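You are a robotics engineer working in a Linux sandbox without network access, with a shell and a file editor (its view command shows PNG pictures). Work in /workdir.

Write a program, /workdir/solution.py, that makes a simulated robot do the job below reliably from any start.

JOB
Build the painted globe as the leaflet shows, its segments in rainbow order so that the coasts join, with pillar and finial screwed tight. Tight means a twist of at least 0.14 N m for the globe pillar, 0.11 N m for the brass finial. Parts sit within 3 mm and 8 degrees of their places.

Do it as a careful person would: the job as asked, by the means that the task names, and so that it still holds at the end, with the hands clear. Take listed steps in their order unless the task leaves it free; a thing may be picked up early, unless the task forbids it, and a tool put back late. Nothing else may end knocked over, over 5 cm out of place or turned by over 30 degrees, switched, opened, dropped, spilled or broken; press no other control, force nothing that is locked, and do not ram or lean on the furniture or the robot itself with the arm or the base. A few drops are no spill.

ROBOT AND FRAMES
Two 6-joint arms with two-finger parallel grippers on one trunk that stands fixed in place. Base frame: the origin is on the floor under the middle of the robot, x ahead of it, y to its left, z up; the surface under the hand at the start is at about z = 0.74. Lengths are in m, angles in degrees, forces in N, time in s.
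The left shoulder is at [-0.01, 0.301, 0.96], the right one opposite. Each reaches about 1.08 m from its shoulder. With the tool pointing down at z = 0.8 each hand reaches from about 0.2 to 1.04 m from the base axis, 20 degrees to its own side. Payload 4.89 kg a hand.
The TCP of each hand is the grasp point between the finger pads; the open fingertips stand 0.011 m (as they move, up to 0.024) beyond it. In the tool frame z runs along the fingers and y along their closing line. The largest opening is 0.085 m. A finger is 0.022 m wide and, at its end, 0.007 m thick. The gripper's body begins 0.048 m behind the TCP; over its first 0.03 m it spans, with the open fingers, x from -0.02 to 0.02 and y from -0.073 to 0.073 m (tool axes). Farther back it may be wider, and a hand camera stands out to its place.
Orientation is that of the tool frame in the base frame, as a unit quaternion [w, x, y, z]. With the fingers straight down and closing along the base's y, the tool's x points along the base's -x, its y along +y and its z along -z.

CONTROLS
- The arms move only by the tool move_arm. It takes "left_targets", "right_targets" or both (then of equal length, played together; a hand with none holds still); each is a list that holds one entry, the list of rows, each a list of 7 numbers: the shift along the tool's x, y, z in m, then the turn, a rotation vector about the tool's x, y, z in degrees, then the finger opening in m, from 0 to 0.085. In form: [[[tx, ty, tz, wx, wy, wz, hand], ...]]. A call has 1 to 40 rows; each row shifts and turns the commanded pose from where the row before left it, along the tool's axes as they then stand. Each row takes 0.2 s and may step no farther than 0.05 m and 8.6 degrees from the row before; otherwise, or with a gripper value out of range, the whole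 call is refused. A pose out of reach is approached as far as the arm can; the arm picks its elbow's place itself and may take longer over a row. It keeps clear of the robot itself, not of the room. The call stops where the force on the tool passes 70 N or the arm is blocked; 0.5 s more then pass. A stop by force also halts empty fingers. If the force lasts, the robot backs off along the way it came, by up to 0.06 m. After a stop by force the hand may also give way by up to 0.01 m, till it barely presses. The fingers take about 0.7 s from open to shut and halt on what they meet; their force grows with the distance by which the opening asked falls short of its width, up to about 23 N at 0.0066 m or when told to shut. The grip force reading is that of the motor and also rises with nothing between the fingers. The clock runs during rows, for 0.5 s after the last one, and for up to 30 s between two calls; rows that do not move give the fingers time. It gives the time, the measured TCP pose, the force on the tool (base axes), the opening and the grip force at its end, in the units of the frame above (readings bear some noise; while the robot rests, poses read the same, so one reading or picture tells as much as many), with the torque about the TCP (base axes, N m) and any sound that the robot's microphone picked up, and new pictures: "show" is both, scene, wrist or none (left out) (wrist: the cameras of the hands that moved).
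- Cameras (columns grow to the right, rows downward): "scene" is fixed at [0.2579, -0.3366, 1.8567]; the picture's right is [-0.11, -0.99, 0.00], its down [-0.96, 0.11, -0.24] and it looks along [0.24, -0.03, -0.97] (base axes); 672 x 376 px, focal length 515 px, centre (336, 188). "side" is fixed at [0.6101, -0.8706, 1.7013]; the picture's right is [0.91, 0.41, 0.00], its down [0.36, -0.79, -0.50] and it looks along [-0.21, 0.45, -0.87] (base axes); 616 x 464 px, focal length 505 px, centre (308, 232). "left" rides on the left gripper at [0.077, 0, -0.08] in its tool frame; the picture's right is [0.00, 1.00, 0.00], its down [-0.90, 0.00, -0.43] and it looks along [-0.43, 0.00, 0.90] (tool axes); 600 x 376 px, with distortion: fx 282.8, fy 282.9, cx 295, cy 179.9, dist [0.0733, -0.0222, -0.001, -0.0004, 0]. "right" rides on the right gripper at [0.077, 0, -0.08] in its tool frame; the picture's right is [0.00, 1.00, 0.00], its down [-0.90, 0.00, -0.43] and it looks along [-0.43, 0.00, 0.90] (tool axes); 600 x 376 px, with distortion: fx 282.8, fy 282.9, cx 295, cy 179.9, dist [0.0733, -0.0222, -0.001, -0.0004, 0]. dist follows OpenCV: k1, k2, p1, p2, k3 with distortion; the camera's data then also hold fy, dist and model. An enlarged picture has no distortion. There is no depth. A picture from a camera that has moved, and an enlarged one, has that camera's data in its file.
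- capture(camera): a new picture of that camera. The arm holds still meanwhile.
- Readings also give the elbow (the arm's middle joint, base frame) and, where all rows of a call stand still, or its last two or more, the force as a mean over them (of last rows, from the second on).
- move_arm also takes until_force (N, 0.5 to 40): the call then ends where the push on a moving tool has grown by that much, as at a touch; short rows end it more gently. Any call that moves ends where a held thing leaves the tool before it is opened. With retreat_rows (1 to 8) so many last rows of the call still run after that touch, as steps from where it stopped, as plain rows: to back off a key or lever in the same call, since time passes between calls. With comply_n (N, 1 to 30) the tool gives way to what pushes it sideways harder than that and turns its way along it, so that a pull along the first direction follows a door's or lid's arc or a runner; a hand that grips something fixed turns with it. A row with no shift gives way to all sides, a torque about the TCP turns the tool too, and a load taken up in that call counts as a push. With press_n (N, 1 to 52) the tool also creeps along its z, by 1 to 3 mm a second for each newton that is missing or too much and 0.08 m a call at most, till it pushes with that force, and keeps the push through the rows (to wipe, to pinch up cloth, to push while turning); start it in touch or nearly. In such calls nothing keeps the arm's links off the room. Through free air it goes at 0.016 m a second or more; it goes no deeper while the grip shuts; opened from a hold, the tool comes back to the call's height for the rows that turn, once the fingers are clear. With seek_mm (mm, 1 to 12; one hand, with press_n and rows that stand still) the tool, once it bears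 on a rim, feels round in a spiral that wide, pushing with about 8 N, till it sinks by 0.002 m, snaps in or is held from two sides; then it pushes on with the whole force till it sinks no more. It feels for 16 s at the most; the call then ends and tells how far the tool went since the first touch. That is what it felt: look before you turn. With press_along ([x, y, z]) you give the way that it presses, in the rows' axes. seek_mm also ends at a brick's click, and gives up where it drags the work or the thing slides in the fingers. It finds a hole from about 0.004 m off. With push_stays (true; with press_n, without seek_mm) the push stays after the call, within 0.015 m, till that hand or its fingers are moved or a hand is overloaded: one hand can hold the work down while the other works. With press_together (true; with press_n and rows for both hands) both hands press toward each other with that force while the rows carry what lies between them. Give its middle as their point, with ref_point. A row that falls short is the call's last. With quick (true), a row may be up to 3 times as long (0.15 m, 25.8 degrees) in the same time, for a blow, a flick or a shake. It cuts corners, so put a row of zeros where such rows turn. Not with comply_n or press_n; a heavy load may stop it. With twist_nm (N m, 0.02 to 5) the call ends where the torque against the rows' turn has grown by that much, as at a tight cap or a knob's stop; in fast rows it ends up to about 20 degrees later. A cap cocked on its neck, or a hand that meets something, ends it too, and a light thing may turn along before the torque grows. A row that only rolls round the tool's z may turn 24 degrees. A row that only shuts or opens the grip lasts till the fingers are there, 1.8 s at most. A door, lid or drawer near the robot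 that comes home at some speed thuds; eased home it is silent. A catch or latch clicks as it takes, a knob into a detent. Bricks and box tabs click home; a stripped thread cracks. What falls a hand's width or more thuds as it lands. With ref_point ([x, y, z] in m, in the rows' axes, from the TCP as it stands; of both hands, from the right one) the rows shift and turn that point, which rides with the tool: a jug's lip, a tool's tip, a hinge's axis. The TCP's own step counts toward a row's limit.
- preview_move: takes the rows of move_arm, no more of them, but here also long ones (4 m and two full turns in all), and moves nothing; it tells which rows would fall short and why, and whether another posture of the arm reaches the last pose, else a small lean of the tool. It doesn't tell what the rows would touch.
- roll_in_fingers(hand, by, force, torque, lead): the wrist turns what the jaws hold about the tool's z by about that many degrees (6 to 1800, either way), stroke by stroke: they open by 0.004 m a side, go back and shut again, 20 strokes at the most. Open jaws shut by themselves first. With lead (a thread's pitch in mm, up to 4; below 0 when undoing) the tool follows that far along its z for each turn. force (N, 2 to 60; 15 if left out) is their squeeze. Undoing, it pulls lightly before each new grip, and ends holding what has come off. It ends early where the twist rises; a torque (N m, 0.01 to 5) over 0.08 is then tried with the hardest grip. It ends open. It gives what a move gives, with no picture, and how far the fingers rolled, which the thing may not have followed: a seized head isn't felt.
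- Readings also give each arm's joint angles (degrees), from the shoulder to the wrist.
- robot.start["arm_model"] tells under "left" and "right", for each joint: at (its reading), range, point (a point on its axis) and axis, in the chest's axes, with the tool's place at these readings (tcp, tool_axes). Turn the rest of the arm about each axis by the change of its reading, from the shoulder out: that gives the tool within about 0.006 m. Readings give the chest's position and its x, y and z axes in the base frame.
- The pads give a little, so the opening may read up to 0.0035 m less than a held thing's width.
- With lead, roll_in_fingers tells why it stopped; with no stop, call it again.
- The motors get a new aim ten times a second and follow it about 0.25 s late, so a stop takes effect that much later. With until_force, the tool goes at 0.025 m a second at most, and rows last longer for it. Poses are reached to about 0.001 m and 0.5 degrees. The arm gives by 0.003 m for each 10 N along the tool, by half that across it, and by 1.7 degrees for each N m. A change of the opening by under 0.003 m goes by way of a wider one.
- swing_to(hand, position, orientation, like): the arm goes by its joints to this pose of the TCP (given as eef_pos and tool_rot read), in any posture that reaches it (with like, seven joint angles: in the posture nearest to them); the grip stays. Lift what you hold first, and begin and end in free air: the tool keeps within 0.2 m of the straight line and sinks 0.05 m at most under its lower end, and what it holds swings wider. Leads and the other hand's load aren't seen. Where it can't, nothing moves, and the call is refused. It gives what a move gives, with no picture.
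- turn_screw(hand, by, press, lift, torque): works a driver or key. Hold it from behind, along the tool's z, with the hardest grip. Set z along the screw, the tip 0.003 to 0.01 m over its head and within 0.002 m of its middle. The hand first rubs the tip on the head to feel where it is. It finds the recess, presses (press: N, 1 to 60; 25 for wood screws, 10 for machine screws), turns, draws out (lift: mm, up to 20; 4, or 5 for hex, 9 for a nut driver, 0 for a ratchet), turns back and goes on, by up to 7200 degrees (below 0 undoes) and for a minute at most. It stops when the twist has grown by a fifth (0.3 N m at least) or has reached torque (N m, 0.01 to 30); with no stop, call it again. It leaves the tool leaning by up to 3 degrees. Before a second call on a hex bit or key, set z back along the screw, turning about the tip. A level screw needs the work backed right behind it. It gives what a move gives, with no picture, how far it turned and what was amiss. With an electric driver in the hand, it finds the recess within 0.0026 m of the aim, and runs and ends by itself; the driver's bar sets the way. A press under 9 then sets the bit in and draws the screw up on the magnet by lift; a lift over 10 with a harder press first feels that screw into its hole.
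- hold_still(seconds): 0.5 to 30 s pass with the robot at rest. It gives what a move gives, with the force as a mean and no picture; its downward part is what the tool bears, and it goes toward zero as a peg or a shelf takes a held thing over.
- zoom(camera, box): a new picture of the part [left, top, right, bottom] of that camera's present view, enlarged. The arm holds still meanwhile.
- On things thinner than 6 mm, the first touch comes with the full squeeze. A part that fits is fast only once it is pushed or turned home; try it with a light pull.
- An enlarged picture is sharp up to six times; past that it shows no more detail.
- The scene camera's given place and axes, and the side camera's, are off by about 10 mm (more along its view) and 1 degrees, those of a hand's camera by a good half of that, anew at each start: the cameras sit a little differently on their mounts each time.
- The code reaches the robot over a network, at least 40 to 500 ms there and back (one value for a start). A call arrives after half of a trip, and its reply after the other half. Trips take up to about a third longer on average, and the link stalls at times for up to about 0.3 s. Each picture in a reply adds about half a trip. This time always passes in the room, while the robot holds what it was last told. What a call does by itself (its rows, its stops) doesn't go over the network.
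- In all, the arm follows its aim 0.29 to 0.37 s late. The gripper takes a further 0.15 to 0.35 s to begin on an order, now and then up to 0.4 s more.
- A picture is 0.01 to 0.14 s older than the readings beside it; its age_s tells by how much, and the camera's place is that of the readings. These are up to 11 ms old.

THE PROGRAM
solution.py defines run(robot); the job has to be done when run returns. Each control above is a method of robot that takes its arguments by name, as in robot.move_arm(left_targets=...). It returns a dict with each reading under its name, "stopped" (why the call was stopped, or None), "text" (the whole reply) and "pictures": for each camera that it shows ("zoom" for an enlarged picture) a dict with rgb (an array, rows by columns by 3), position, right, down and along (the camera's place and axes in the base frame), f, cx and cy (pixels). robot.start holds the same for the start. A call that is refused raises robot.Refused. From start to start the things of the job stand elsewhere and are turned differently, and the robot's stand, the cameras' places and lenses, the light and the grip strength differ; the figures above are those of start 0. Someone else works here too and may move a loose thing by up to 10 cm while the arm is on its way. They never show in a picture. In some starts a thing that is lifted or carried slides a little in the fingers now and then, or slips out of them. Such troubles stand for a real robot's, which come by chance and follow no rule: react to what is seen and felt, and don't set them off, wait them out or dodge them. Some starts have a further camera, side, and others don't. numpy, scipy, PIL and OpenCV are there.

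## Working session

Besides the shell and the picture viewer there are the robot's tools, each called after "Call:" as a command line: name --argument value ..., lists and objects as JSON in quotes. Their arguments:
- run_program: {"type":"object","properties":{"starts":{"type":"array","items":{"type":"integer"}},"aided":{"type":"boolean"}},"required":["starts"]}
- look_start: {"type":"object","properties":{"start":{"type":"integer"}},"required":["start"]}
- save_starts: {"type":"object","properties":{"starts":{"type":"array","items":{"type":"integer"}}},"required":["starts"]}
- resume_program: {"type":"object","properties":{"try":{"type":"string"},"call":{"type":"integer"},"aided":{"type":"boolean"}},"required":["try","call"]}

Start 0 reads:
clock: 0.0
left_eef_pos: [0.5597, -0.0297, 1.0179]
left_tool_rot: [0.0, 0.0, 1.0, 0.0]
left_contact_force: [-0.2, 0.5, -0.1]
left_wrist_torque: [0.01, 0.01, 0.01]
left_gripper_width: 0.0852
left_finger_force: 0.0
left_joint angles: [30.5, 24.5, 0.0, 78.2, 102.8, 90.0, 30.5]
left_elbow: [0.2096, 0.3259, 1.3461]
right_eef_pos: [0.4108, -0.428, 1.0033]
right_tool_rot: [0.0, 0.0, 1.0, 0.0]
right_contact_force: [0.5, -0.2, 0.4]
right_wrist_torque: [-0.02, 0.01, 0.01]
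right_gripper_width: 0.0851
right_finger_force: 0.2
right_joint angles: [-23.8, -20.9, 0.0, 127.4, 106.6, 90.0, -23.8]
right_elbow: [-0.0755, -0.3511, 1.3553]
chest position: [0.0, 0.0003, 0.9598]
chest axes: [[1.0, 0.0, 0.0], [0.0, 1.0, 0.0], [0.0, 0.0, 1.0]]
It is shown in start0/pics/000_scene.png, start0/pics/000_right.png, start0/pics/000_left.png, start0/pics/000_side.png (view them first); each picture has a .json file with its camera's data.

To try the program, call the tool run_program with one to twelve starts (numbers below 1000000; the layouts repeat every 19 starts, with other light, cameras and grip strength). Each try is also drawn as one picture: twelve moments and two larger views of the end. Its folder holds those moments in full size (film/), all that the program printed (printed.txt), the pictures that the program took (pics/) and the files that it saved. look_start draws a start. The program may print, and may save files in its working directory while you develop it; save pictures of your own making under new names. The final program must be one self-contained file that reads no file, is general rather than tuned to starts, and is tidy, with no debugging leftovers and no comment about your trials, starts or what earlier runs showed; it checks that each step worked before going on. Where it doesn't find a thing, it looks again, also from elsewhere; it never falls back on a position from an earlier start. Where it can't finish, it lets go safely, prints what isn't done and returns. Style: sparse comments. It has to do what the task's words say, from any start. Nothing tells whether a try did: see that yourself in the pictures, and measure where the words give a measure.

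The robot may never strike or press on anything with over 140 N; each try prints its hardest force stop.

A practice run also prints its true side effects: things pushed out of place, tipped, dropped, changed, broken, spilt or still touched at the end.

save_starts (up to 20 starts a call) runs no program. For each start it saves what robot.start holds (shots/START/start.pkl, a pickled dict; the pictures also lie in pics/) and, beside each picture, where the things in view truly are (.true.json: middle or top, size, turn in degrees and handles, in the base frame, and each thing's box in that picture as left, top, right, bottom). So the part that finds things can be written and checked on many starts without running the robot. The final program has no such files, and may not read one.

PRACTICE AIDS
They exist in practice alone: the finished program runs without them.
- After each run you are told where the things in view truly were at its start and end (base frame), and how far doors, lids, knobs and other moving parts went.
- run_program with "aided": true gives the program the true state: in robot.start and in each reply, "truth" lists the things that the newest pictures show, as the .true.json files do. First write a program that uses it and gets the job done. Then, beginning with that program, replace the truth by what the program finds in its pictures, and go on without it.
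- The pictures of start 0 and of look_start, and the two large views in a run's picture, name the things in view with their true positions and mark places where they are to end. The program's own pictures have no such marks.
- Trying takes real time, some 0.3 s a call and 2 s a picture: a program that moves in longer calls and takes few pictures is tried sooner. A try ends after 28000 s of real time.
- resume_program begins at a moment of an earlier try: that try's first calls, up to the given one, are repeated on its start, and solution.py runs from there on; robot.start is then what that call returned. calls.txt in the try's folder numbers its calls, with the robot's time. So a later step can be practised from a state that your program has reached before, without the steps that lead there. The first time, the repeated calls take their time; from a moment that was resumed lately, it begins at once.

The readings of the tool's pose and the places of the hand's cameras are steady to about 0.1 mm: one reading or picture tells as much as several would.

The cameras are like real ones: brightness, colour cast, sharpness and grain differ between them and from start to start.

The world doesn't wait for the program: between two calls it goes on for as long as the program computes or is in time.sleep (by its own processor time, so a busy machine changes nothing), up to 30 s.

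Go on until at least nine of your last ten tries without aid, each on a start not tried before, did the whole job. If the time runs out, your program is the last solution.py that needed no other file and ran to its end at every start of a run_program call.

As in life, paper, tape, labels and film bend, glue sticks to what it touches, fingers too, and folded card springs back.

```bash
cd /workdir; ls -laR . | head -50; for f in start0/pics/*.json; do echo $f; cat $f; echo; done; nproc; free -g; python3 -V; pip list 2>/dev/null
```

```text
.:
total 16
drwxr-xr-x  4 agent agent 4096 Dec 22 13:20 .
drwxr-xr-x 22 root  root  4096 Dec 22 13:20 ..
drwxr-xr-x  2 agent agent 4096 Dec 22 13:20 pics
drwxr-xr-x  3 agent agent 4096 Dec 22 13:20 start0

./pics:
total 8
drwxr-xr-x 2 agent agent 4096 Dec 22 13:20 .
drwxr-xr-x 4 agent agent 4096 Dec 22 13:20 ..

./start0:
total 12
drwxr-xr-x 3 agent agent 4096 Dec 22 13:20 .
drwxr-xr-x 4 agent agent 4096 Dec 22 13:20 ..
drwxr-xr-x 2 agent agent 4096 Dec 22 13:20 pics

./start0/pics:
total 1452
drwxr-xr-x 2 agent agent   4096 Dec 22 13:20 .
drwxr-xr-x 3 agent agent   4096 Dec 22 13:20 ..
-rw-r--r-- 1 agent agent    277 Jan  1  1970 000_left.json
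-rw-r--r-- 1 agent agent 298809 Jan  1  1970 000_left.png
-rw-r--r-- 1 agent agent    271 Jan  1  1970 000_right.json
-rw-r--r-- 1 agent agent 301816 Jan  1  1970 000_right.png
-rw-r--r-- 1 agent agent    199 Jan  1  1970 000_scene.json
-rw-r--r-- 1 agent agent 389440 Jan  1  1970 000_scene.png
-rw-r--r-- 1 agent agent    198 Jan  1  1970 000_side.json
-rw-r--r-- 1 agent agent 465454 Jan  1  1970 000_side.png
start0/pics/000_left.json
{"position": [0.4828, -0.0308, 1.0983], "right": [0.0014, 1.0, -0.0008], "down": [0.9029, -0.0009, 0.4299], "along": [0.4299, -0.0014, -0.9029], "f": 282.8, "cx": 295.0, "cy": 179.9, "fy": 282.9, "dist": [0.0733, -0.0222, -0.001, -0.0004, 0], "model": "radial", "age_s": 0.068}
start0/pics/000_right.json
{"position": [0.334, -0.4291, 1.0828], "right": [0.0015, 1.0, -0.0008], "down": [0.9028, -0.001, 0.43], "along": [0.43, -0.0013, -0.9028], "f": 282.8, "cx": 295.0, "cy": 179.9, "fy": 282.9, "dist": [0.0733, -0.0222, -0.001, -0.0004, 0], "model": "radial", "age_s": 0.065}
start0/pics/000_scene.json
{"position": [0.2579, -0.3366, 1.8567], "right": [-0.1094, -0.994, 0.0], "down": [-0.9644, 0.1062, -0.2423], "along": [0.2409, -0.0265, -0.9702], "f": 514.8, "cx": 336.0, "cy": 188.0, "age_s": 0.095}
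start0/pics/000_side.json
{"position": [0.6101, -0.8706, 1.7013], "right": [0.9106, 0.4132, 0.0], "down": [0.3583, -0.7898, -0.4978], "along": [-0.2057, 0.4534, -0.8673], "f": 505.1, "cx": 308.0, "cy": 232.0, "age_s": 0.097}
2
               total        used        free      shared  buff/cache   available
Mem:               3           0           3           0           0           3
Swap:              0           0           0
Python 3.13.15
```

View /workdir/start0/pics/000_scene.png

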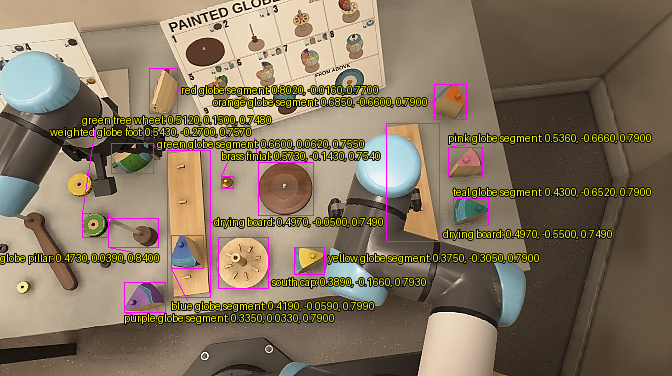

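View /workdir/start0/pics/000_right.png

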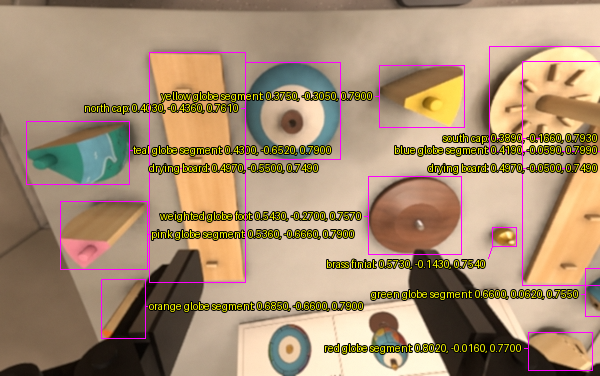

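View /workdir/start0/pics/000_left.png

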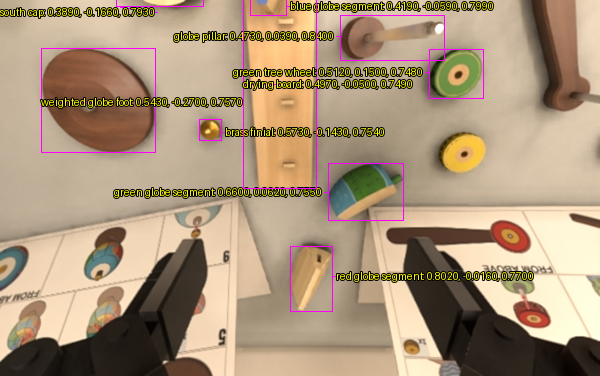

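View /workdir/start0/pics/000_side.png

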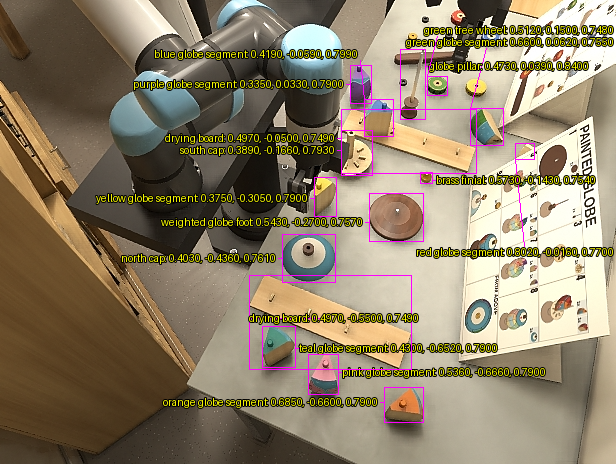

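Call:
save_starts --starts '[0,1,2,3,4,5,6,7,8,9,10,11,12,13,14,15,16,17,18]'

```text
shots/0: start.pkl, pics/000_scene.true.json, pics/000_right.true.json, pics/000_left.true.json, pics/000_side.true.json
shots/1: start.pkl, pics/000_scene.true.json, pics/000_right.true.json, pics/000_left.true.json, pics/000_side.true.json
shots/2: start.pkl, pics/000_scene.true.json, pics/000_right.true.json, pics/000_left.true.json, pics/000_side.true.json
shots/3: start.pkl, pics/000_scene.true.json, pics/000_right.true.json, pics/000_left.true.json, pics/000_side.true.json
shots/4: start.pkl, pics/000_scene.true.json, pics/000_right.true.json, pics/000_left.true.json, pics/000_side.true.json
shots/5: start.pkl, pics/000_scene.true.json, pics/000_right.true.json, pics/000_left.true.json, pics/000_side.true.json
shots/6: start.pkl, pics/000_scene.true.json, pics/000_right.true.json, pics/000_left.true.json, pics/000_side.true.json
shots/7: start.pkl, pics/000_scene.true.json, pics/000_right.true.json, pics/000_left.true.json, pics/000_side.true.json
shots/8: start.pkl, pics/000_scene.true.json, pics/000_right.true.json, pics/000_left.true.json, pics/000_side.true.json
shots/9: start.pkl, pics/000_scene.true.json, pics/000_right.true.json, pics/000_left.true.json, pics/000_side.true.json
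shots/10: start.pkl, pics/000_scene.true.json, pics/000_right.true.json, pics/000_left.true.json, pics/000_side.true.json
shots/11: start.pkl, pics/000_scene.true.json, pics/000_right.true.json, pics/000_left.true.json, pics/000_side.true.json
shots/12: start.pkl, pics/000_scene.true.json, pics/000_right.true.json, pics/000_left.true.json, pics/000_side.true.json
shots/13: start.pkl, pics/000_scene.true.json, pics/000_right.true.json, pics/000_left.true.json, pics/000_side.true.json
shots/14: start.pkl, pics/000_scene.true.json, pics/000_right.true.json, pics/000_left.true.json, pics/000_side.true.json
shots/15: start.pkl, pics/000_scene.true.json, pics/000_right.true.json, pics/000_left.true.json, pics/000_side.true.json
shots/16: start.pkl, pics/000_scene.true.json, pics/000_right.true.json, pics/000_left.true.json, pics/000_side.true.json
shots/17: start.pkl, pics/000_scene.true.json, pics/000_right.true.json, pics/000_left.true.json, pics/000_side.true.json
shots/18: start.pkl, pics/000_scene.true.json, pics/000_right.true.json, pics/000_left.true.json, pics/000_side.true.json
```

```bash
cd /workdir; ls -la shots/0 shots/0/pics; cat shots/0/pics/000_scene.true.json; echo; python3 -c "
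import pickle
s=pickle.load(open('shots/0/start.pkl','rb'))
for k,v in s.items():
    if k=='pictures':
        for c,p in v.items(): print(c,{a:(b if a!='rgb' else b.shape) for a,b in p.items()})
    else: print(k,v)
"; python3 -c "
import numpy,scipy,cv2,PIL; print(numpy.__version__,scipy.__version__,cv2.__version__,PIL.__version__)
import pkgutil; print([m.name for m in pkgutil.iter_modules() if 'site-packages' in str(m.module_finder.path)])"; which gcc g++ cc clang
```

```text
shots/0:
total 2920
drwxr-xr-x  3 agent agent    4096 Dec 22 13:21 .
drwxr-xr-x 21 agent agent    4096 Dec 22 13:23 ..
drwxr-xr-x  2 agent agent    4096 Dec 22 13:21 pics
-rw-r--r--  1 agent agent 2974398 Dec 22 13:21 start.pkl

shots/0/pics:
total 1412
drwxr-xr-x 2 agent agent   4096 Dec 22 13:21 .
drwxr-xr-x 3 agent agent   4096 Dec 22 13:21 ..
-rw-r--r-- 1 agent agent    277 Jan  1  1970 000_left.json
-rw-r--r-- 1 agent agent 289044 Jan  1  1970 000_left.png
-rw-r--r-- 1 agent agent   2605 Jan  1  1970 000_left.true.json
-rw-r--r-- 1 agent agent    271 Jan  1  1970 000_right.json
-rw-r--r-- 1 agent agent 282985 Jan  1  1970 000_right.png
-rw-r--r-- 1 agent agent   2723 Jan  1  1970 000_right.true.json
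-rw-r--r-- 1 agent agent    199 Jan  1  1970 000_scene.json
-rw-r--r-- 1 agent agent 372978 Jan  1  1970 000_scene.png
-rw-r--r-- 1 agent agent   2785 Jan  1  1970 000_scene.true.json
-rw-r--r-- 1 agent agent    198 Jan  1  1970 000_side.json
-rw-r--r-- 1 agent agent 449912 Jan  1  1970 000_side.png
-rw-r--r-- 1 agent agent   2812 Jan  1  1970 000_side.true.json
{"time_s": 0.0, "things": [{"name": "weighted globe foot", "centre": [0.543, -0.27, 0.757], "size": [0.12, 0.12, 0.034], "yaw": 86.0, "tilt": 0, "foot_top_z": [0.74, 0.774], "box": [258, 162, 313, 215]}, {"name": "south cap", "centre": [0.389, -0.166, 0.793], "size": [0.107, 0.107, 0.106], "yaw": 9.0, "tilt": 0, "foot_top_z": [0.74, 0.846], "box": [218, 237, 268, 288]}, {"name": "red globe segment", "centre": [0.802, -0.016, 0.77], "size": [0.06, 0.053, 0.1], "yaw": 96.0, "tilt": 92, "foot_top_z": [0.735, 0.804], "box": [149, 68, 177, 113]}, {"name": "orange globe segment", "centre": [0.685, -0.66, 0.79], "size": [0.06, 0.053, 0.1], "yaw": 39.0, "tilt": 0, "foot_top_z": [0.74, 0.84], "box": [434, 84, 466, 119]}, {"name": "yellow globe segment", "centre": [0.375, -0.305, 0.79], "size": [0.06, 0.053, 0.1], "yaw": 90.0, "tilt": 0, "foot_top_z": [0.74, 0.84], "box": [294, 247, 324, 274]}, {"name": "green globe segment", "centre": [0.66, 0.062, 0.755], "size": [0.06, 0.053, 0.1], "yaw": -146.0, "tilt": 90, "foot_top_z": [0.719, 0.791], "box": [111, 143, 153, 173]}, {"name": "teal globe segment", "centre": [0.43, -0.652, 0.79], "size": [0.06, 0.053, 0.1], "yaw": 77.0, "tilt": 0, "foot_top_z": [0.74, 0.84], "box": [453, 198, 488, 225]}, {"name": "blue globe segment", "centre": [0.419, -0.059, 0.799], "size": [0.06, 0.053, 0.1], "yaw": 177.0, "tilt": 0, "foot_top_z": [0.749, 0.849], "box": [171, 235, 203, 268]}, {"name":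 "purple globe segment", "centre": [0.335, 0.033, 0.79], "size": [0.06, 0.053, 0.1], "yaw": -58.0, "tilt": 0, "foot_top_z": [0.74, 0.84], "box": [124, 282, 165, 312]}, {"name": "pink globe segment", "centre": [0.536, -0.666, 0.79], "size": [0.06, 0.053, 0.1], "yaw": -74.0, "tilt": 0, "foot_top_z": [0.74, 0.84], "box": [448, 147, 482, 177]}, {"name": "north cap", "centre": [0.403, -0.436, 0.761], "size": [0.115, 0.115, 0.043], "yaw": -87.0, "tilt": 0, "foot_top_z": [0.74, 0.783]}, {"name": "globe pillar", "centre": [0.473, 0.039, 0.84], "size": [0.042, 0.042, 0.2], "yaw": -34.0, "tilt": 0, "foot_top_z": [0.74, 0.94], "box": [108, 218, 158, 247]}, {"name": "brass finial", "centre": [0.573, -0.143, 0.754], "size": [0.024, 0.024, 0.028], "yaw": -143.0, "tilt": 0, "foot_top_z": [0.74, 0.768], "box": [221, 176, 233, 188]}, {"name": "drying board", "centre": [0.497, -0.05, 0.749], "size": [0.075, 0.32, 0.018], "yaw": -90.0, "tilt": 0, "foot_top_z": [0.74, 0.758], "box": [167, 150, 210, 297]}, {"name": "drying board", "centre": [0.497, -0.55, 0.749], "size": [0.075, 0.32, 0.018], "yaw": -90.0, "tilt": 0, "foot_top_z": [0.74, 0.758], "box": [386, 123, 439, 241]}, {"name": "green tree wheel", "centre": [0.512, 0.15, 0.748], "size": [0.052, 0.052, 0.016], "yaw": -163.0, "tilt": 0, "foot_top_z": [0.74, 0.756], "box": [82, 213, 108, 237]}]}
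stopped None
text clock: 0.0
left_eef_pos: [0.5597, -0.0297, 1.0179]
left_tool_rot: [0.0, 0.0, 1.0, 0.0]
left_contact_force: [-0.2, 0.5, -0.1]
left_wrist_torque: [0.01, 0.01, 0.01]
left_gripper_width: 0.0852
left_finger_force: 0.0
left_joint angles: [30.5, 24.5, 0.0, 78.2, 102.8, 90.0, 30.5]
left_elbow: [0.2096, 0.3259, 1.3461]
right_eef_pos: [0.4108, -0.428, 1.0033]
right_tool_rot: [0.0, 0.0, 1.0, 0.0]
right_contact_force: [0.5, -0.2, 0.4]
right_wrist_torque: [-0.02, 0.01, 0.01]
right_gripper_width: 0.0851
right_finger_force: 0.2
right_joint angles: [-23.8, -20.9, 0.0, 127.4, 106.6, 90.0, -23.8]
right_elbow: [-0.0755, -0.3511, 1.3553]
chest position: [0.0, 0.0003, 0.9598]
chest axes: [[1.0, 0.0, 0.0], [0.0, 1.0, 0.0], [0.0, 0.0, 1.0]]
clock 0.0
left_eef_pos [0.5597, -0.0297, 1.0179]
left_tool_rot [0.0, 0.0, 1.0, 0.0]
left_contact_force [-0.2, 0.5, -0.1]
left_wrist_torque [0.01, 0.01, 0.01]
left_gripper_width 0.0852
left_finger_force 0.0
left_joint angles [30.5, 24.5, 0.0, 78.2, 102.8, 90.0, 30.5]
left_elbow [0.2096, 0.3259, 1.3461]
right_eef_pos [0.4108, -0.428, 1.0033]
right_tool_rot [0.0, 0.0, 1.0, 0.0]
right_contact_force [0.5, -0.2, 0.4]
right_wrist_torque [-0.02, 0.01, 0.01]
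right_gripper_width 0.0851
right_finger_force 0.2
right_joint angles [-23.8, -20.9, 0.0, 127.4, 106.6, 90.0, -23.8]
right_elbow [-0.0755, -0.3511, 1.3553]
chest position [0.0, 0.0003, 0.9598]
chest axes [[1.0, 0.0, 0.0], [0.0, 1.0, 0.0], [0.0, 0.0, 1.0]]
scene {'position': array([ 0.2579, -0.3366,  1.8567]), 'right': array([-0.1094, -0.994 ,  0.    ]), 'down': array([-0.9644,  0.1062, -0.2423]), 'along': array([ 0.2409, -0.0265, -0.9702]), 'f': 514.8, 'cx': 336.0, 'cy': 188.0, 'age_s': 0.095, 'rgb': (376, 672, 3)}
right {'position': array([ 0.334 , -0.4291,  1.0828]), 'right': array([ 1.5e-03,  1.0e+00, -8.0e-04]), 'down': array([ 0.9028, -0.001 ,  0.43  ]), 'along': array([ 0.43  , -0.0013, -0.9028]), 'f': 282.8, 'cx': 295.0, 'cy': 179.9, 'fy': 282.9, 'dist': array([ 0.0733, -0.0222, -0.001 , -0.0004,  0.    ]), 'model': 'radial', 'age_s': 0.065, 'rgb': (376, 600, 3)}
left {'position': array([ 0.4828, -0.0308,  1.0983]), 'right': array([ 1.4e-03,  1.0e+00, -8.0e-04]), 'down': array([ 9.029e-01, -9.000e-04,  4.299e-01]), 'along': array([ 0.4299, -0.0014, -0.9029]), 'f': 282.8, 'cx': 295.0, 'cy': 179.9, 'fy': 282.9, 'dist': array([ 0.0733, -0.0222, -0.001 , -0.0004,  0.    ]), 'model': 'radial', 'age_s': 0.068, 'rgb': (376, 600, 3)}
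side {'position': array([ 0.6101, -0.8706,  1.7013]), 'right': array([0.9106, 0.4132, 0.    ]), 'down': array([ 0.3583, -0.7898, -0.4978]), 'along': array([-0.2057,  0.4534, -0.8673]), 'f': 505.1, 'cx': 308.0, 'cy': 232.0, 'age_s': 0.097, 'rgb': (464, 616, 3)}
arm_model {'left': {'at': [30.49, 24.53, 0.0, 78.24, 102.77, 90.0, 30.49], 'range': [[-170.0, 170.0], [-95.0, 112.0], [0.0, 0.0], [2.0, 164.0], [-66.0, 273.0], [-170.0, 170.0], [-175.0, 175.0]], 'point': [[0.06, 0.42, 0.0], [-0.01, 0.3011, 0.0], [-0.01, 0.3011, 0.0], [0.2085, 0.3244, 0.3866], [0.5379, 0.1305, 0.3], [0.4735, 0.021, 0.3], [0.5597, -0.0297, 0.2]], 'axis': [[0.0, 0.0, -1.0], [0.5074, 0.8617, 0.0], [0.0, 0.0, 0.0], [0.5074, 0.8617, 0.0], [-0.5074, -0.8617, 0.0], [0.8617, -0.5074, 0.0], [0.0, 0.0001, 1.0]], 'slides': [False, False, False, False, False, False, False], 'tcp': [0.5597, -0.0297, 0.058], 'tool_axes': [[-1.0, 0.0, 0.0], [0.0, 1.0, -0.0001], [0.0, -0.0001, -1.0]]}, 'right': {'at': [-23.76, -20.88, 0.0, 127.43, 106.55, 90.0, -23.76], 'range': [[-170.0, 170.0], [-95.0, 112.0], [0.0, 0.0], [2.0, 164.0], [-66.0, 273.0], [-170.0, 170.0], [-175.0, 175.0]], 'point': [[0.06, -0.42, 0.0], [0.1156, -0.2937, 0.0], [0.1156, -0.2937, 0.0], [-0.0758, -0.3526, 0.3971], [0.2681, -0.5039, 0.2854], [0.3192, -0.3877, 0.2854], [0.4108, -0.428, 0.1854]], 'axis': [[0.0, 0.0, 1.0], [0.4028, 0.9153, 0.0], [0.0, 0.0, 0.0], [0.4028, 0.9153, 0.0], [-0.4028, -0.9153, 0.0], [-0.9153, 0.4028, 0.0], [0.0, 0.0, -1.0]], 'slides': [False, False, False, False, False, False, False], 'tcp': [0.4108, -0.428, 0.0434], 'tool_axes': [[-1.0, 0.0, 0.0], [0.0, 1.0, 0.0], [0.0, 0.0, -1.0]]}}
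2.3.5 1.16.1 4.12.0 12.3.0
['OpenGL', 'PIL', 'absl', 'etils', 'fsspec', 'glfw', 'importlib_resources', 'mujoco', 'numpy', 'scipy', 'typing_extensions', 'zipp']which: no gcc in (/usr/local/sbin:/usr/local/bin:/usr/sbin:/usr/bin:/sbin:/bin)
which: no g++ in (/usr/local/sbin:/usr/local/bin:/usr/sbin:/usr/bin:/sbin:/bin)
which: no cc in (/usr/local/sbin:/usr/local/bin:/usr/sbin:/usr/bin:/sbin:/bin)
which: no clang in (/usr/local/sbin:/usr/local/bin:/usr/sbin:/usr/bin:/sbin:/bin)
```

```bash
cd /workdir; mkdir -p v tools; cat > tools/tab.py <<'E'
import json,glob,pickle
for s in range(19):
    T={}
    for f in glob.glob(f'shots/{s}/pics/*.true.json'):
        for t in json.load(open(f))['things']:
            T[(t['name'],tuple(t['centre']))]=t
    st=pickle.load(open(f'shots/{s}/start.pkl','rb'))
    print('== start',s,st['left_eef_pos'],st['right_eef_pos'],st['chest position'],{c:list(map(float,p['position'].round(2))) for c,p in st['pictures'].items() if c in('scene','side')})
    for k,t in sorted(T.items()):
        print('  ',t['name'][:22].ljust(22),t['centre'],t['yaw'],t['tilt'],t['foot_top_z'],t['size'] if 'segment' not in t['name'] or s==0 or 'red' in t['name'] else '',{a:b for a,b in t.items() if a not in('name','centre','yaw','tilt','foot_top_z','size','box')} or '')
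E
python3 tools/tab.py | head -130
python3 -c "
import cv2,numpy as np
ims=[cv2.imread(f'shots/{s}/pics/000_scene.png') for s in range(19)]
print([i.shape for i in ims])
ims=[cv2.resize(i,(672,376)) for i in ims]
for k,i in enumerate(ims): cv2.putText(i,str(k),(5,25),0,0.9,(0,255,0),2)
ims+= [ims[0]*0]*5
for j in range(4):
    cv2.imwrite(f'v/sc{j}.png',np.vstack([np.hstack(ims[j*6+r*2:j*6+r*2+2]) for r in range(3)]))
"
```

```text
== start 0 [0.5597, -0.0297, 1.0179] [0.4108, -0.428, 1.0033] [0.0, 0.0003, 0.9598] {'scene': [0.26, -0.34, 1.86], 'side': [0.61, -0.87, 1.7]}
   blue globe segment     [0.419, -0.059, 0.799] 177.0 0 [0.749, 0.849] [0.06, 0.053, 0.1] 
   brass finial           [0.573, -0.143, 0.754] -143.0 0 [0.74, 0.768] [0.024, 0.024, 0.028] 
   drying board           [0.497, -0.55, 0.749] -90.0 0 [0.74, 0.758] [0.075, 0.32, 0.018] 
   drying board           [0.497, -0.05, 0.749] -90.0 0 [0.74, 0.758] [0.075, 0.32, 0.018] 
   globe pillar           [0.473, 0.039, 0.84] -34.0 0 [0.74, 0.94] [0.042, 0.042, 0.2] 
   green globe segment    [0.66, 0.062, 0.755] -146.0 90 [0.719, 0.791] [0.06, 0.053, 0.1] 
   green tree wheel       [0.512, 0.15, 0.748] -163.0 0 [0.74, 0.756] [0.052, 0.052, 0.016] 
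   north cap              [0.403, -0.436, 0.761] -87.0 0 [0.74, 0.783] [0.115, 0.115, 0.043] 
   orange globe segment   [0.685, -0.66, 0.79] 39.0 0 [0.74, 0.84] [0.06, 0.053, 0.1] 
   pink globe segment     [0.536, -0.666, 0.79] -74.0 0 [0.74, 0.84] [0.06, 0.053, 0.1] 
   purple globe segment   [0.335, 0.033, 0.79] -58.0 0 [0.74, 0.84] [0.06, 0.053, 0.1] 
   red globe segment      [0.802, -0.016, 0.77] 96.0 92 [0.735, 0.804] [0.06, 0.053, 0.1] 
   south cap              [0.389, -0.166, 0.793] 9.0 0 [0.74, 0.846] [0.107, 0.107, 0.106] 
   teal globe segment     [0.43, -0.652, 0.79] 77.0 0 [0.74, 0.84] [0.06, 0.053, 0.1] 
   weighted globe foot    [0.543, -0.27, 0.757] 86.0 0 [0.74, 0.774] [0.12, 0.12, 0.034] 
   yellow globe segment   [0.375, -0.305, 0.79] 90.0 0 [0.74, 0.84] [0.06, 0.053, 0.1] 
== start 1 [0.5604, -0.0164, 1.0193] [0.4696, -0.6407, 1.0626] [0.0002, 0.0002, 0.96] {'scene': [0.56, -0.39, 1.82], 'side': [0.07, 0.08, 1.64]}
   blue globe segment     [0.508, -0.111, 0.79] 131.0 0 [0.74, 0.84]  
   brass finial           [0.587, -0.375, 0.754] 147.0 0 [0.74, 0.768] [0.024, 0.024, 0.028] 
   drying board           [0.475, -0.029, 0.749] -91.0 0 [0.74, 0.758] [0.075, 0.32, 0.018] 
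   drying board           [0.498, -0.492, 0.749] -89.0 0 [0.74, 0.758] [0.075, 0.32, 0.018] 
   globe pillar           [0.519, -0.392, 0.84] 158.0 0 [0.74, 0.94] [0.042, 0.042, 0.2] 
   green globe segment    [0.494, 0.081, 0.79] 120.0 0 [0.74, 0.84]  
   green tree wheel       [0.512, 0.2, 0.748] -163.0 0 [0.74, 0.756] [0.052, 0.052, 0.016] 
   north cap              [0.397, -0.37, 0.761] -90.0 0 [0.74, 0.783] [0.115, 0.115, 0.043] 
   orange globe segment   [0.629, -0.278, 0.79] 163.0 0 [0.74, 0.84]  
   pink globe segment     [0.617, -0.618, 0.79] -165.0 0 [0.74, 0.84]  
   purple globe segment   [0.684, 0.056, 0.77] 156.0 92 [0.735, 0.804]  
   red globe segment      [0.626, -0.142, 0.79] -20.0 0 [0.74, 0.84] [0.06, 0.053, 0.1] 
   south cap              [0.354, -0.183, 0.793] -170.0 0 [0.74, 0.846] [0.107, 0.107, 0.106] 
   teal globe segment     [0.505, -0.491, 0.799] -119.0 0 [0.749, 0.849]  
   weighted globe foot    [0.499, -0.237, 0.757] 4.0 0 [0.74, 0.774] [0.12, 0.12, 0.034] 
   yellow globe segment   [0.481, -0.604, 0.79] -26.0 0 [0.74, 0.84]  
== start 2 [0.3832, -0.0614, 1.0833] [0.3703, -0.5622, 1.0146] [0.0, -0.0001, 0.96] {'scene': [0.14, -0.53, 2.05], 'side': [0.62, 0.72, 1.63]}
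   black spacer           [0.427, 0.18, 0.744] -180.0 0 [0.74, 0.748] [0.02, 0.02, 0.008] 
   blue globe segment     [0.558, -0.122, 0.79] -71.0 0 [0.74, 0.84]  
   brass finial           [0.404, -0.27, 0.754] -6.0 0 [0.74, 0.768] [0.024, 0.024, 0.028] 
   drying board           [0.497, -0.5, 0.749] -90.0 0 [0.74, 0.758] [0.075, 0.32, 0.018] 
   drying board           [0.497, 0.0, 0.749] -90.0 0 [0.74, 0.758] [0.075, 0.32, 0.018] 
   globe pillar           [0.51, -0.394, 0.84] -25.0 0 [0.74, 0.94] [0.042, 0.042, 0.2] 
   green globe segment    [0.421, 0.113, 0.79] -120.0 0 [0.74, 0.84]  
   north cap              [0.407, -0.381, 0.761] -90.0 0 [0.74, 0.783] [0.115, 0.115, 0.043] 
   orange globe segment   [0.558, -0.526, 0.799] -96.0 0 [0.749, 0.849]  
   pink globe segment     [0.647, -0.581, 0.79] 60.0 0 [0.74, 0.84]  
   purple globe segment   [0.793, -0.02, 0.79] 101.0 0 [0.74, 0.84]  
   red globe segment      [0.557, 0.108, 0.79] -17.0 0 [0.74, 0.84] [0.06, 0.053, 0.1] 
   south cap              [0.406, -0.116, 0.793] -93.0 0 [0.74, 0.846] [0.107, 0.107, 0.106] 
   teal globe segment     [0.603, -0.212, 0.79] -1.0 0 [0.74, 0.84]  
   weighted globe foot    [0.497, -0.25, 0.757] -90.0 0 [0.74, 0.774] [0.12, 0.12, 0.034] 
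   yellow globe segment   [0.491, -0.649, 0.79] 56.0 0 [0.74, 0.84]  
== start 3 [0.5588, -0.0396, 0.9934] [0.4183, -0.5176, 0.9907] [-0.0, 0.0001, 0.96] {'scene': [0.34, -0.43, 1.78], 'side': [0.91, 0.31, 1.44]}
   blue globe segment     [0.411, 0.071, 0.79] 90.0 0 [0.74, 0.84]  
   brass finial           [0.724, -0.275, 0.754] -124.0 0 [0.74, 0.768] [0.024, 0.024, 0.028] 
   drying board           [0.547, -0.05, 0.749] -90.0 0 [0.74, 0.758] [0.075, 0.32, 0.018] 
   drying board           [0.559, -0.547, 0.749] -89.0 0 [0.74, 0.758] [0.075, 0.32, 0.018] 
   globe pillar           [0.559, 0.074, 0.84] 172.0 0 [0.74, 0.94] [0.042, 0.042, 0.2] 
   green globe segment    [0.444, -0.153, 0.79] -78.0 0 [0.74, 0.84]  
   green tree wheel       [0.562, 0.15, 0.748] -163.0 0 [0.74, 0.756] [0.052, 0.052, 0.016] 
   north cap              [0.422, -0.421, 0.761] -90.0 0 [0.74, 0.783] [0.115, 0.115, 0.043] 
   orange globe segment   [0.648, -0.526, 0.799] 144.0 0 [0.749, 0.849]  
   pink globe segment     [0.54, -0.53, 0.799] -93.0 0 [0.749, 0.849]  
   purple globe segment   [0.686, -0.075, 0.799] 85.0 0 [0.749, 0.849]  
   red globe segment      [0.434, -0.247, 0.79] 24.0 0 [0.74, 0.84] [0.06, 0.053, 0.1] 
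   south cap              [0.555, -0.198, 0.793] -97.0 0 [0.74, 0.846] [0.107, 0.107, 0.106] 
   teal globe segment     [0.537, -0.666, 0.79] 155.0 0 [0.74, 0.84]  
   weighted globe foot    [0.589, -0.358, 0.757] 93.0 0 [0.74, 0.774] [0.12, 0.12, 0.034] 
   yellow globe segment   [0.456, -0.657, 0.771] -73.0 83 [0.732, 0.809]  
== start 4 [0.56, -0.0289, 1.0775] [0.4115, -0.4438, 1.0661] [0.0001, 0.0002, 0.9598] {'scene': [0.5, -0.37, 1.85], 'side': [0.03, 0.16, 1.62]}
   blue globe segment     [0.388, 0.102, 0.79] 174.0 0 [0.74, 0.84]  
   brass finial           [0.399, -0.589, 0.754] -85.0 0 [0.74, 0.768] [0.024, 0.024, 0.028] 
   drying board           [0.492, -0.489, 0.749] -91.0 0 [0.74, 0.758] [0.075, 0.32, 0.018] 
   drying board           [0.497, 0.0, 0.749] -90.0 0 [0.74, 0.758] [0.075, 0.32, 0.018] 
   globe pillar           [0.391, -0.219, 0.84] -152.0 0 [0.74, 0.94] [0.042, 0.042, 0.2] 
   green globe segment    [0.608, -0.325, 0.79] 101.0 0 [0.74, 0.84]  
   green tree wheel       [0.512, 0.2, 0.748] -163.0 0 [0.74, 0.756] [0.052, 0.052, 0.016] 
   north cap              [0.397, -0.37, 0.761] -90.0 0 [0.74, 0.783] [0.115, 0.115, 0.043] 
   orange globe segment   [0.579, -0.468, 0.799] -88.0 0 [0.749, 0.849]  
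   pink globe segment     [0.486, -0.593, 0.79] -58.0 0 [0.74, 0.84]  
   purple globe segment   [0.726, 0.042, 0.79] -150.0 0 [0.74, 0.84]  
   red globe segment      [0.5, 0.116, 0.77] -128.0 92 [0.735, 0.804] [0.06, 0.053, 0.1] 
   south cap              [0.383, -0.114, 0.793] 94.0 0 [0.74, 0.846] [0.107, 0.107, 0.106] 
   teal globe segment     [0.638, -0.595, 0.79] -107.0 0 [0.74, 0.84]  
   weighted globe foot    [0.497, -0.25, 0.757] -90.0 0 [0.74, 0.774] [0.12, 0.12, 0.034] 
   yellow globe segment   [0.305, -0.588, 0.79] -59.0 0 [0.74, 0.84]  
== start 5 [0.5537, -0.0856, 0.9875] [0.4595, -0.5544, 1.0535] [-0.0, -0.0001, 0.96] {'scene': [0.28, -0.23, 1.8], 'side': [0.87, -0.82, 1.56]}
   blue globe segment     [0.438, -0.119, 0.799] -169.0 0 [0.749, 0.849]  
   brass finial           [0.656, -0.272, 0.754] -38.0 0 [0.74, 0.768] [0.024, 0.024, 0.028] 
   drying board           [0.476, -0.093, 0.749] -87.0 0 [0.74, 0.758] [0.075, 0.32, 0.018] 
   drying board           [0.508, -0.619, 0.749] -94.0 0 [0.74, 0.758] [0.075, 0.32, 0.018] 
   globe pillar           [0.383, -0.33, 0.84] -125.0 0 [0.74, 0.94] [0.042, 0.042, 0.2] 
   green globe segment    [0.546, -0.204, 0.79] 42.0 0 [0.74, 0.84]  
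   green tree wheel       [0.512, 0.1, 0.748] -163.0 0 [0.74, 0.756] [0.052, 0.052, 0.016] 
   north cap              [0.407, -0.477, 0.761] -94.0 0 [0.74, 0.783] [0.115, 0.115, 0.043] 
   orange globe segment   [0.637, -0.422, 0.79] 97.0 0 [0.74, 0.84]  
   pink globe segment     [0.468, -0.613, 0.799] 86.0 0 [0.749, 0.849]  
   purple globe segment   [0.636, 0.039, 0.77] -179.0 92 [0.735, 0.804]  
   red globe segment      [0.41, 0.009, 0.771] 55.0 83 [0.732, 0.809] [0.06, 0.053, 0.1] 
   south cap              [0.37, -0.231, 0.793] -89.0 0 [0.74, 0.846] [0.107, 0.107, 0.106] 
   teal globe segment     [0.603, -0.532, 0.771] 61.0 83 [0.732, 0.809]  
   weighted globe foot    [0.497, -0.35, 0.757] -90.0 0 [0.74, 0.774] [0.12, 0.12, 0.034] 
   yellow globe segment   [0.369, -0.671, 0.79] -37.0 0 [0.74, 0.84]  
== start 6 [0.5603, -0.0151, 1.0613] [0.3375, -0.4905, 0.9847] [0.0001, -0.0001, 0.9601] {'scene': [0.32, -0.34, 1.85], 'side': [0.07, 0.18, 1.61]}
   blue globe segment     [0.462, 0.088, 0.771] -133.0 83 [0.732, 0.809]  
   brass finial           [0.733, -0.454, 0.754] -81.0 0 [0.74, 0.768] [0.024, 0.024, 0.028] 
   drying board           [0.543, -0.037, 0.749] -92.0 0 [0.74, 0.758] [0.075, 0.32, 0.018] 
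   drying board           [0.547, -0.55, 0.749] -90.0 0 [0.74, 0.758] [0.075, 0.32, 0.018] 
   globe pillar           [0.411, -0.267, 0.84] 103.0 0 [0.74, 0.94] [0.042, 0.042, 0.2] 
   green globe segment    [0.495, 0.022, 0.79] 31.0 0 [0.74, 0.84]  
   green tree wheel       [0.562, 0.15, 0.748] -163.0 0 [0.74, 0.756] [0.052, 0.052, 0.016] 
   north cap              [0.434, -0.433, 0.761] -88.0 0 [0.74, 0.783] [0.115, 0.115, 0.043] 
   orange globe segment   [0.712, -0.269, 0.79] -180.0 0 [0.74, 0.84]  
   pink globe segment     [0.469, -0.652, 0.79] 83.0 0 [0.74, 0.84]  
   purple globe segment   [0.813, -0.03, 0.79] -46.0 0 [0.74, 0.84]  
   red globe segment      [0.587, -0.144, 0.79] -117.0 0 [0.74, 0.84] [0.06, 0.053, 0.1] 
   south cap              [0.468, -0.152, 0.793] -3.0 0 [0.74, 0.846] [0.107, 0.107, 0.106] 
   teal globe segment     [0.716, -0.364, 0.79] 94.0 0 [0.74, 0.84]  
   weighted globe foot    [0.533, -0.295, 0.757] -88.0 0 [0.74, 0.774] [0.12, 0.12, 0.034] 
   yellow globe segment   [0.466, -0.566, 0.799] 20.0 0 [0.749, 0.849]  
== start 7 [0.4717, -0.0498, 1.0] [0.498, -0.5224, 1.0506] [0.0, 0.0001, 0.96] {'scene': [0.63, -0.14, 2.17], 'side': [0.17, 0.53, 1.26]}
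   black spacer           [0.427, 0.18, 0.744] -180.0 0 [0.74, 0.748] [0.02, 0.02, 0.008] 
   blue globe segment     [0.348, 0.068, 0.79] -46.0 0 [0.74, 0.84]  
   brass finial           [0.39, -0.225, 0.754] 22.0 0 [0.74, 0.768] [0.024, 0.024, 0.028] 
   drying board           [0.478, -0.018, 0.749] -91.0 0 [0.74, 0.758] [0.075, 0.32, 0.018] 
   drying board           [0.497, -0.5, 0.749] -90.0 0 [0.74, 0.758] [0.075, 0.32, 0.018] 
   globe pillar           [0.603, 0.103, 0.84] 18.0 0 [0.74, 0.94] [0.042, 0.042, 0.2] 
   green globe segment    [0.519, -0.022, 0.799] -91.0 0 [0.749, 0.849]  
   north cap              [0.396, -0.359, 0.761] -89.0 0 [0.74, 0.783] [0.115, 0.115, 0.043] 
   orange globe segment   [0.673, -0.419, 0.79] -38.0 0 [0.74, 0.84]  
   pink globe segment     [0.4, -0.626, 0.79] -116.0 0 [0.74, 0.84]  
[(376, 672, 3), (376, 672, 3), (376, 672, 3), (376, 672, 3), (376, 672, 3), (376, 672, 3), (376, 672, 3), (376, 672, 3), (376, 672, 3), (376, 672, 3), (376, 672, 3), (376, 672, 3), (376, 672, 3), (376, 672, 3), (376, 672, 3), (376, 672, 3), (376, 672, 3), (376, 672, 3), (376, 672, 3)]Traceback (most recent call last):
  File "/workdir/tools/tab.py", line 10, in <module>
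    print('  ',t['name'][:22].ljust(22),t['centre'],t['yaw'],t['tilt'],t['foot_top_z'],t['size'] if 'segment' not in t['name'] or s==0 or 'red' in t['name'] else '',{a:b for a,b in t.items() if a not in('name','centre','yaw','tilt','foot_top_z','size','box')} or '')
    ~~~~~^^^^^^^^^^^^^^^^^^^^^^^^^^^^^^^^^^^^^^^^^^^^^^^^^^^^^^^^^^^^^^^^^^^^^^^^^^^^^^^^^^^^^^^^^^^^^^^^^^^^^^^^^^^^^^^^^^^^^^^^^^^^^^^^^^^^^^^^^^^^^^^^^^^^^^^^^^^^^^^^^^^^^^^^^^^^^^^^^^^^^^^^^^^^^^^^^^^^^^^^^^^^^^^^^^^^^^^^^^^^^^^^^^^^^^^^^^^^^^^^^^^^^^^^^^^^^^^^^
BrokenPipeError: [Errno 32] Broken pipe
```

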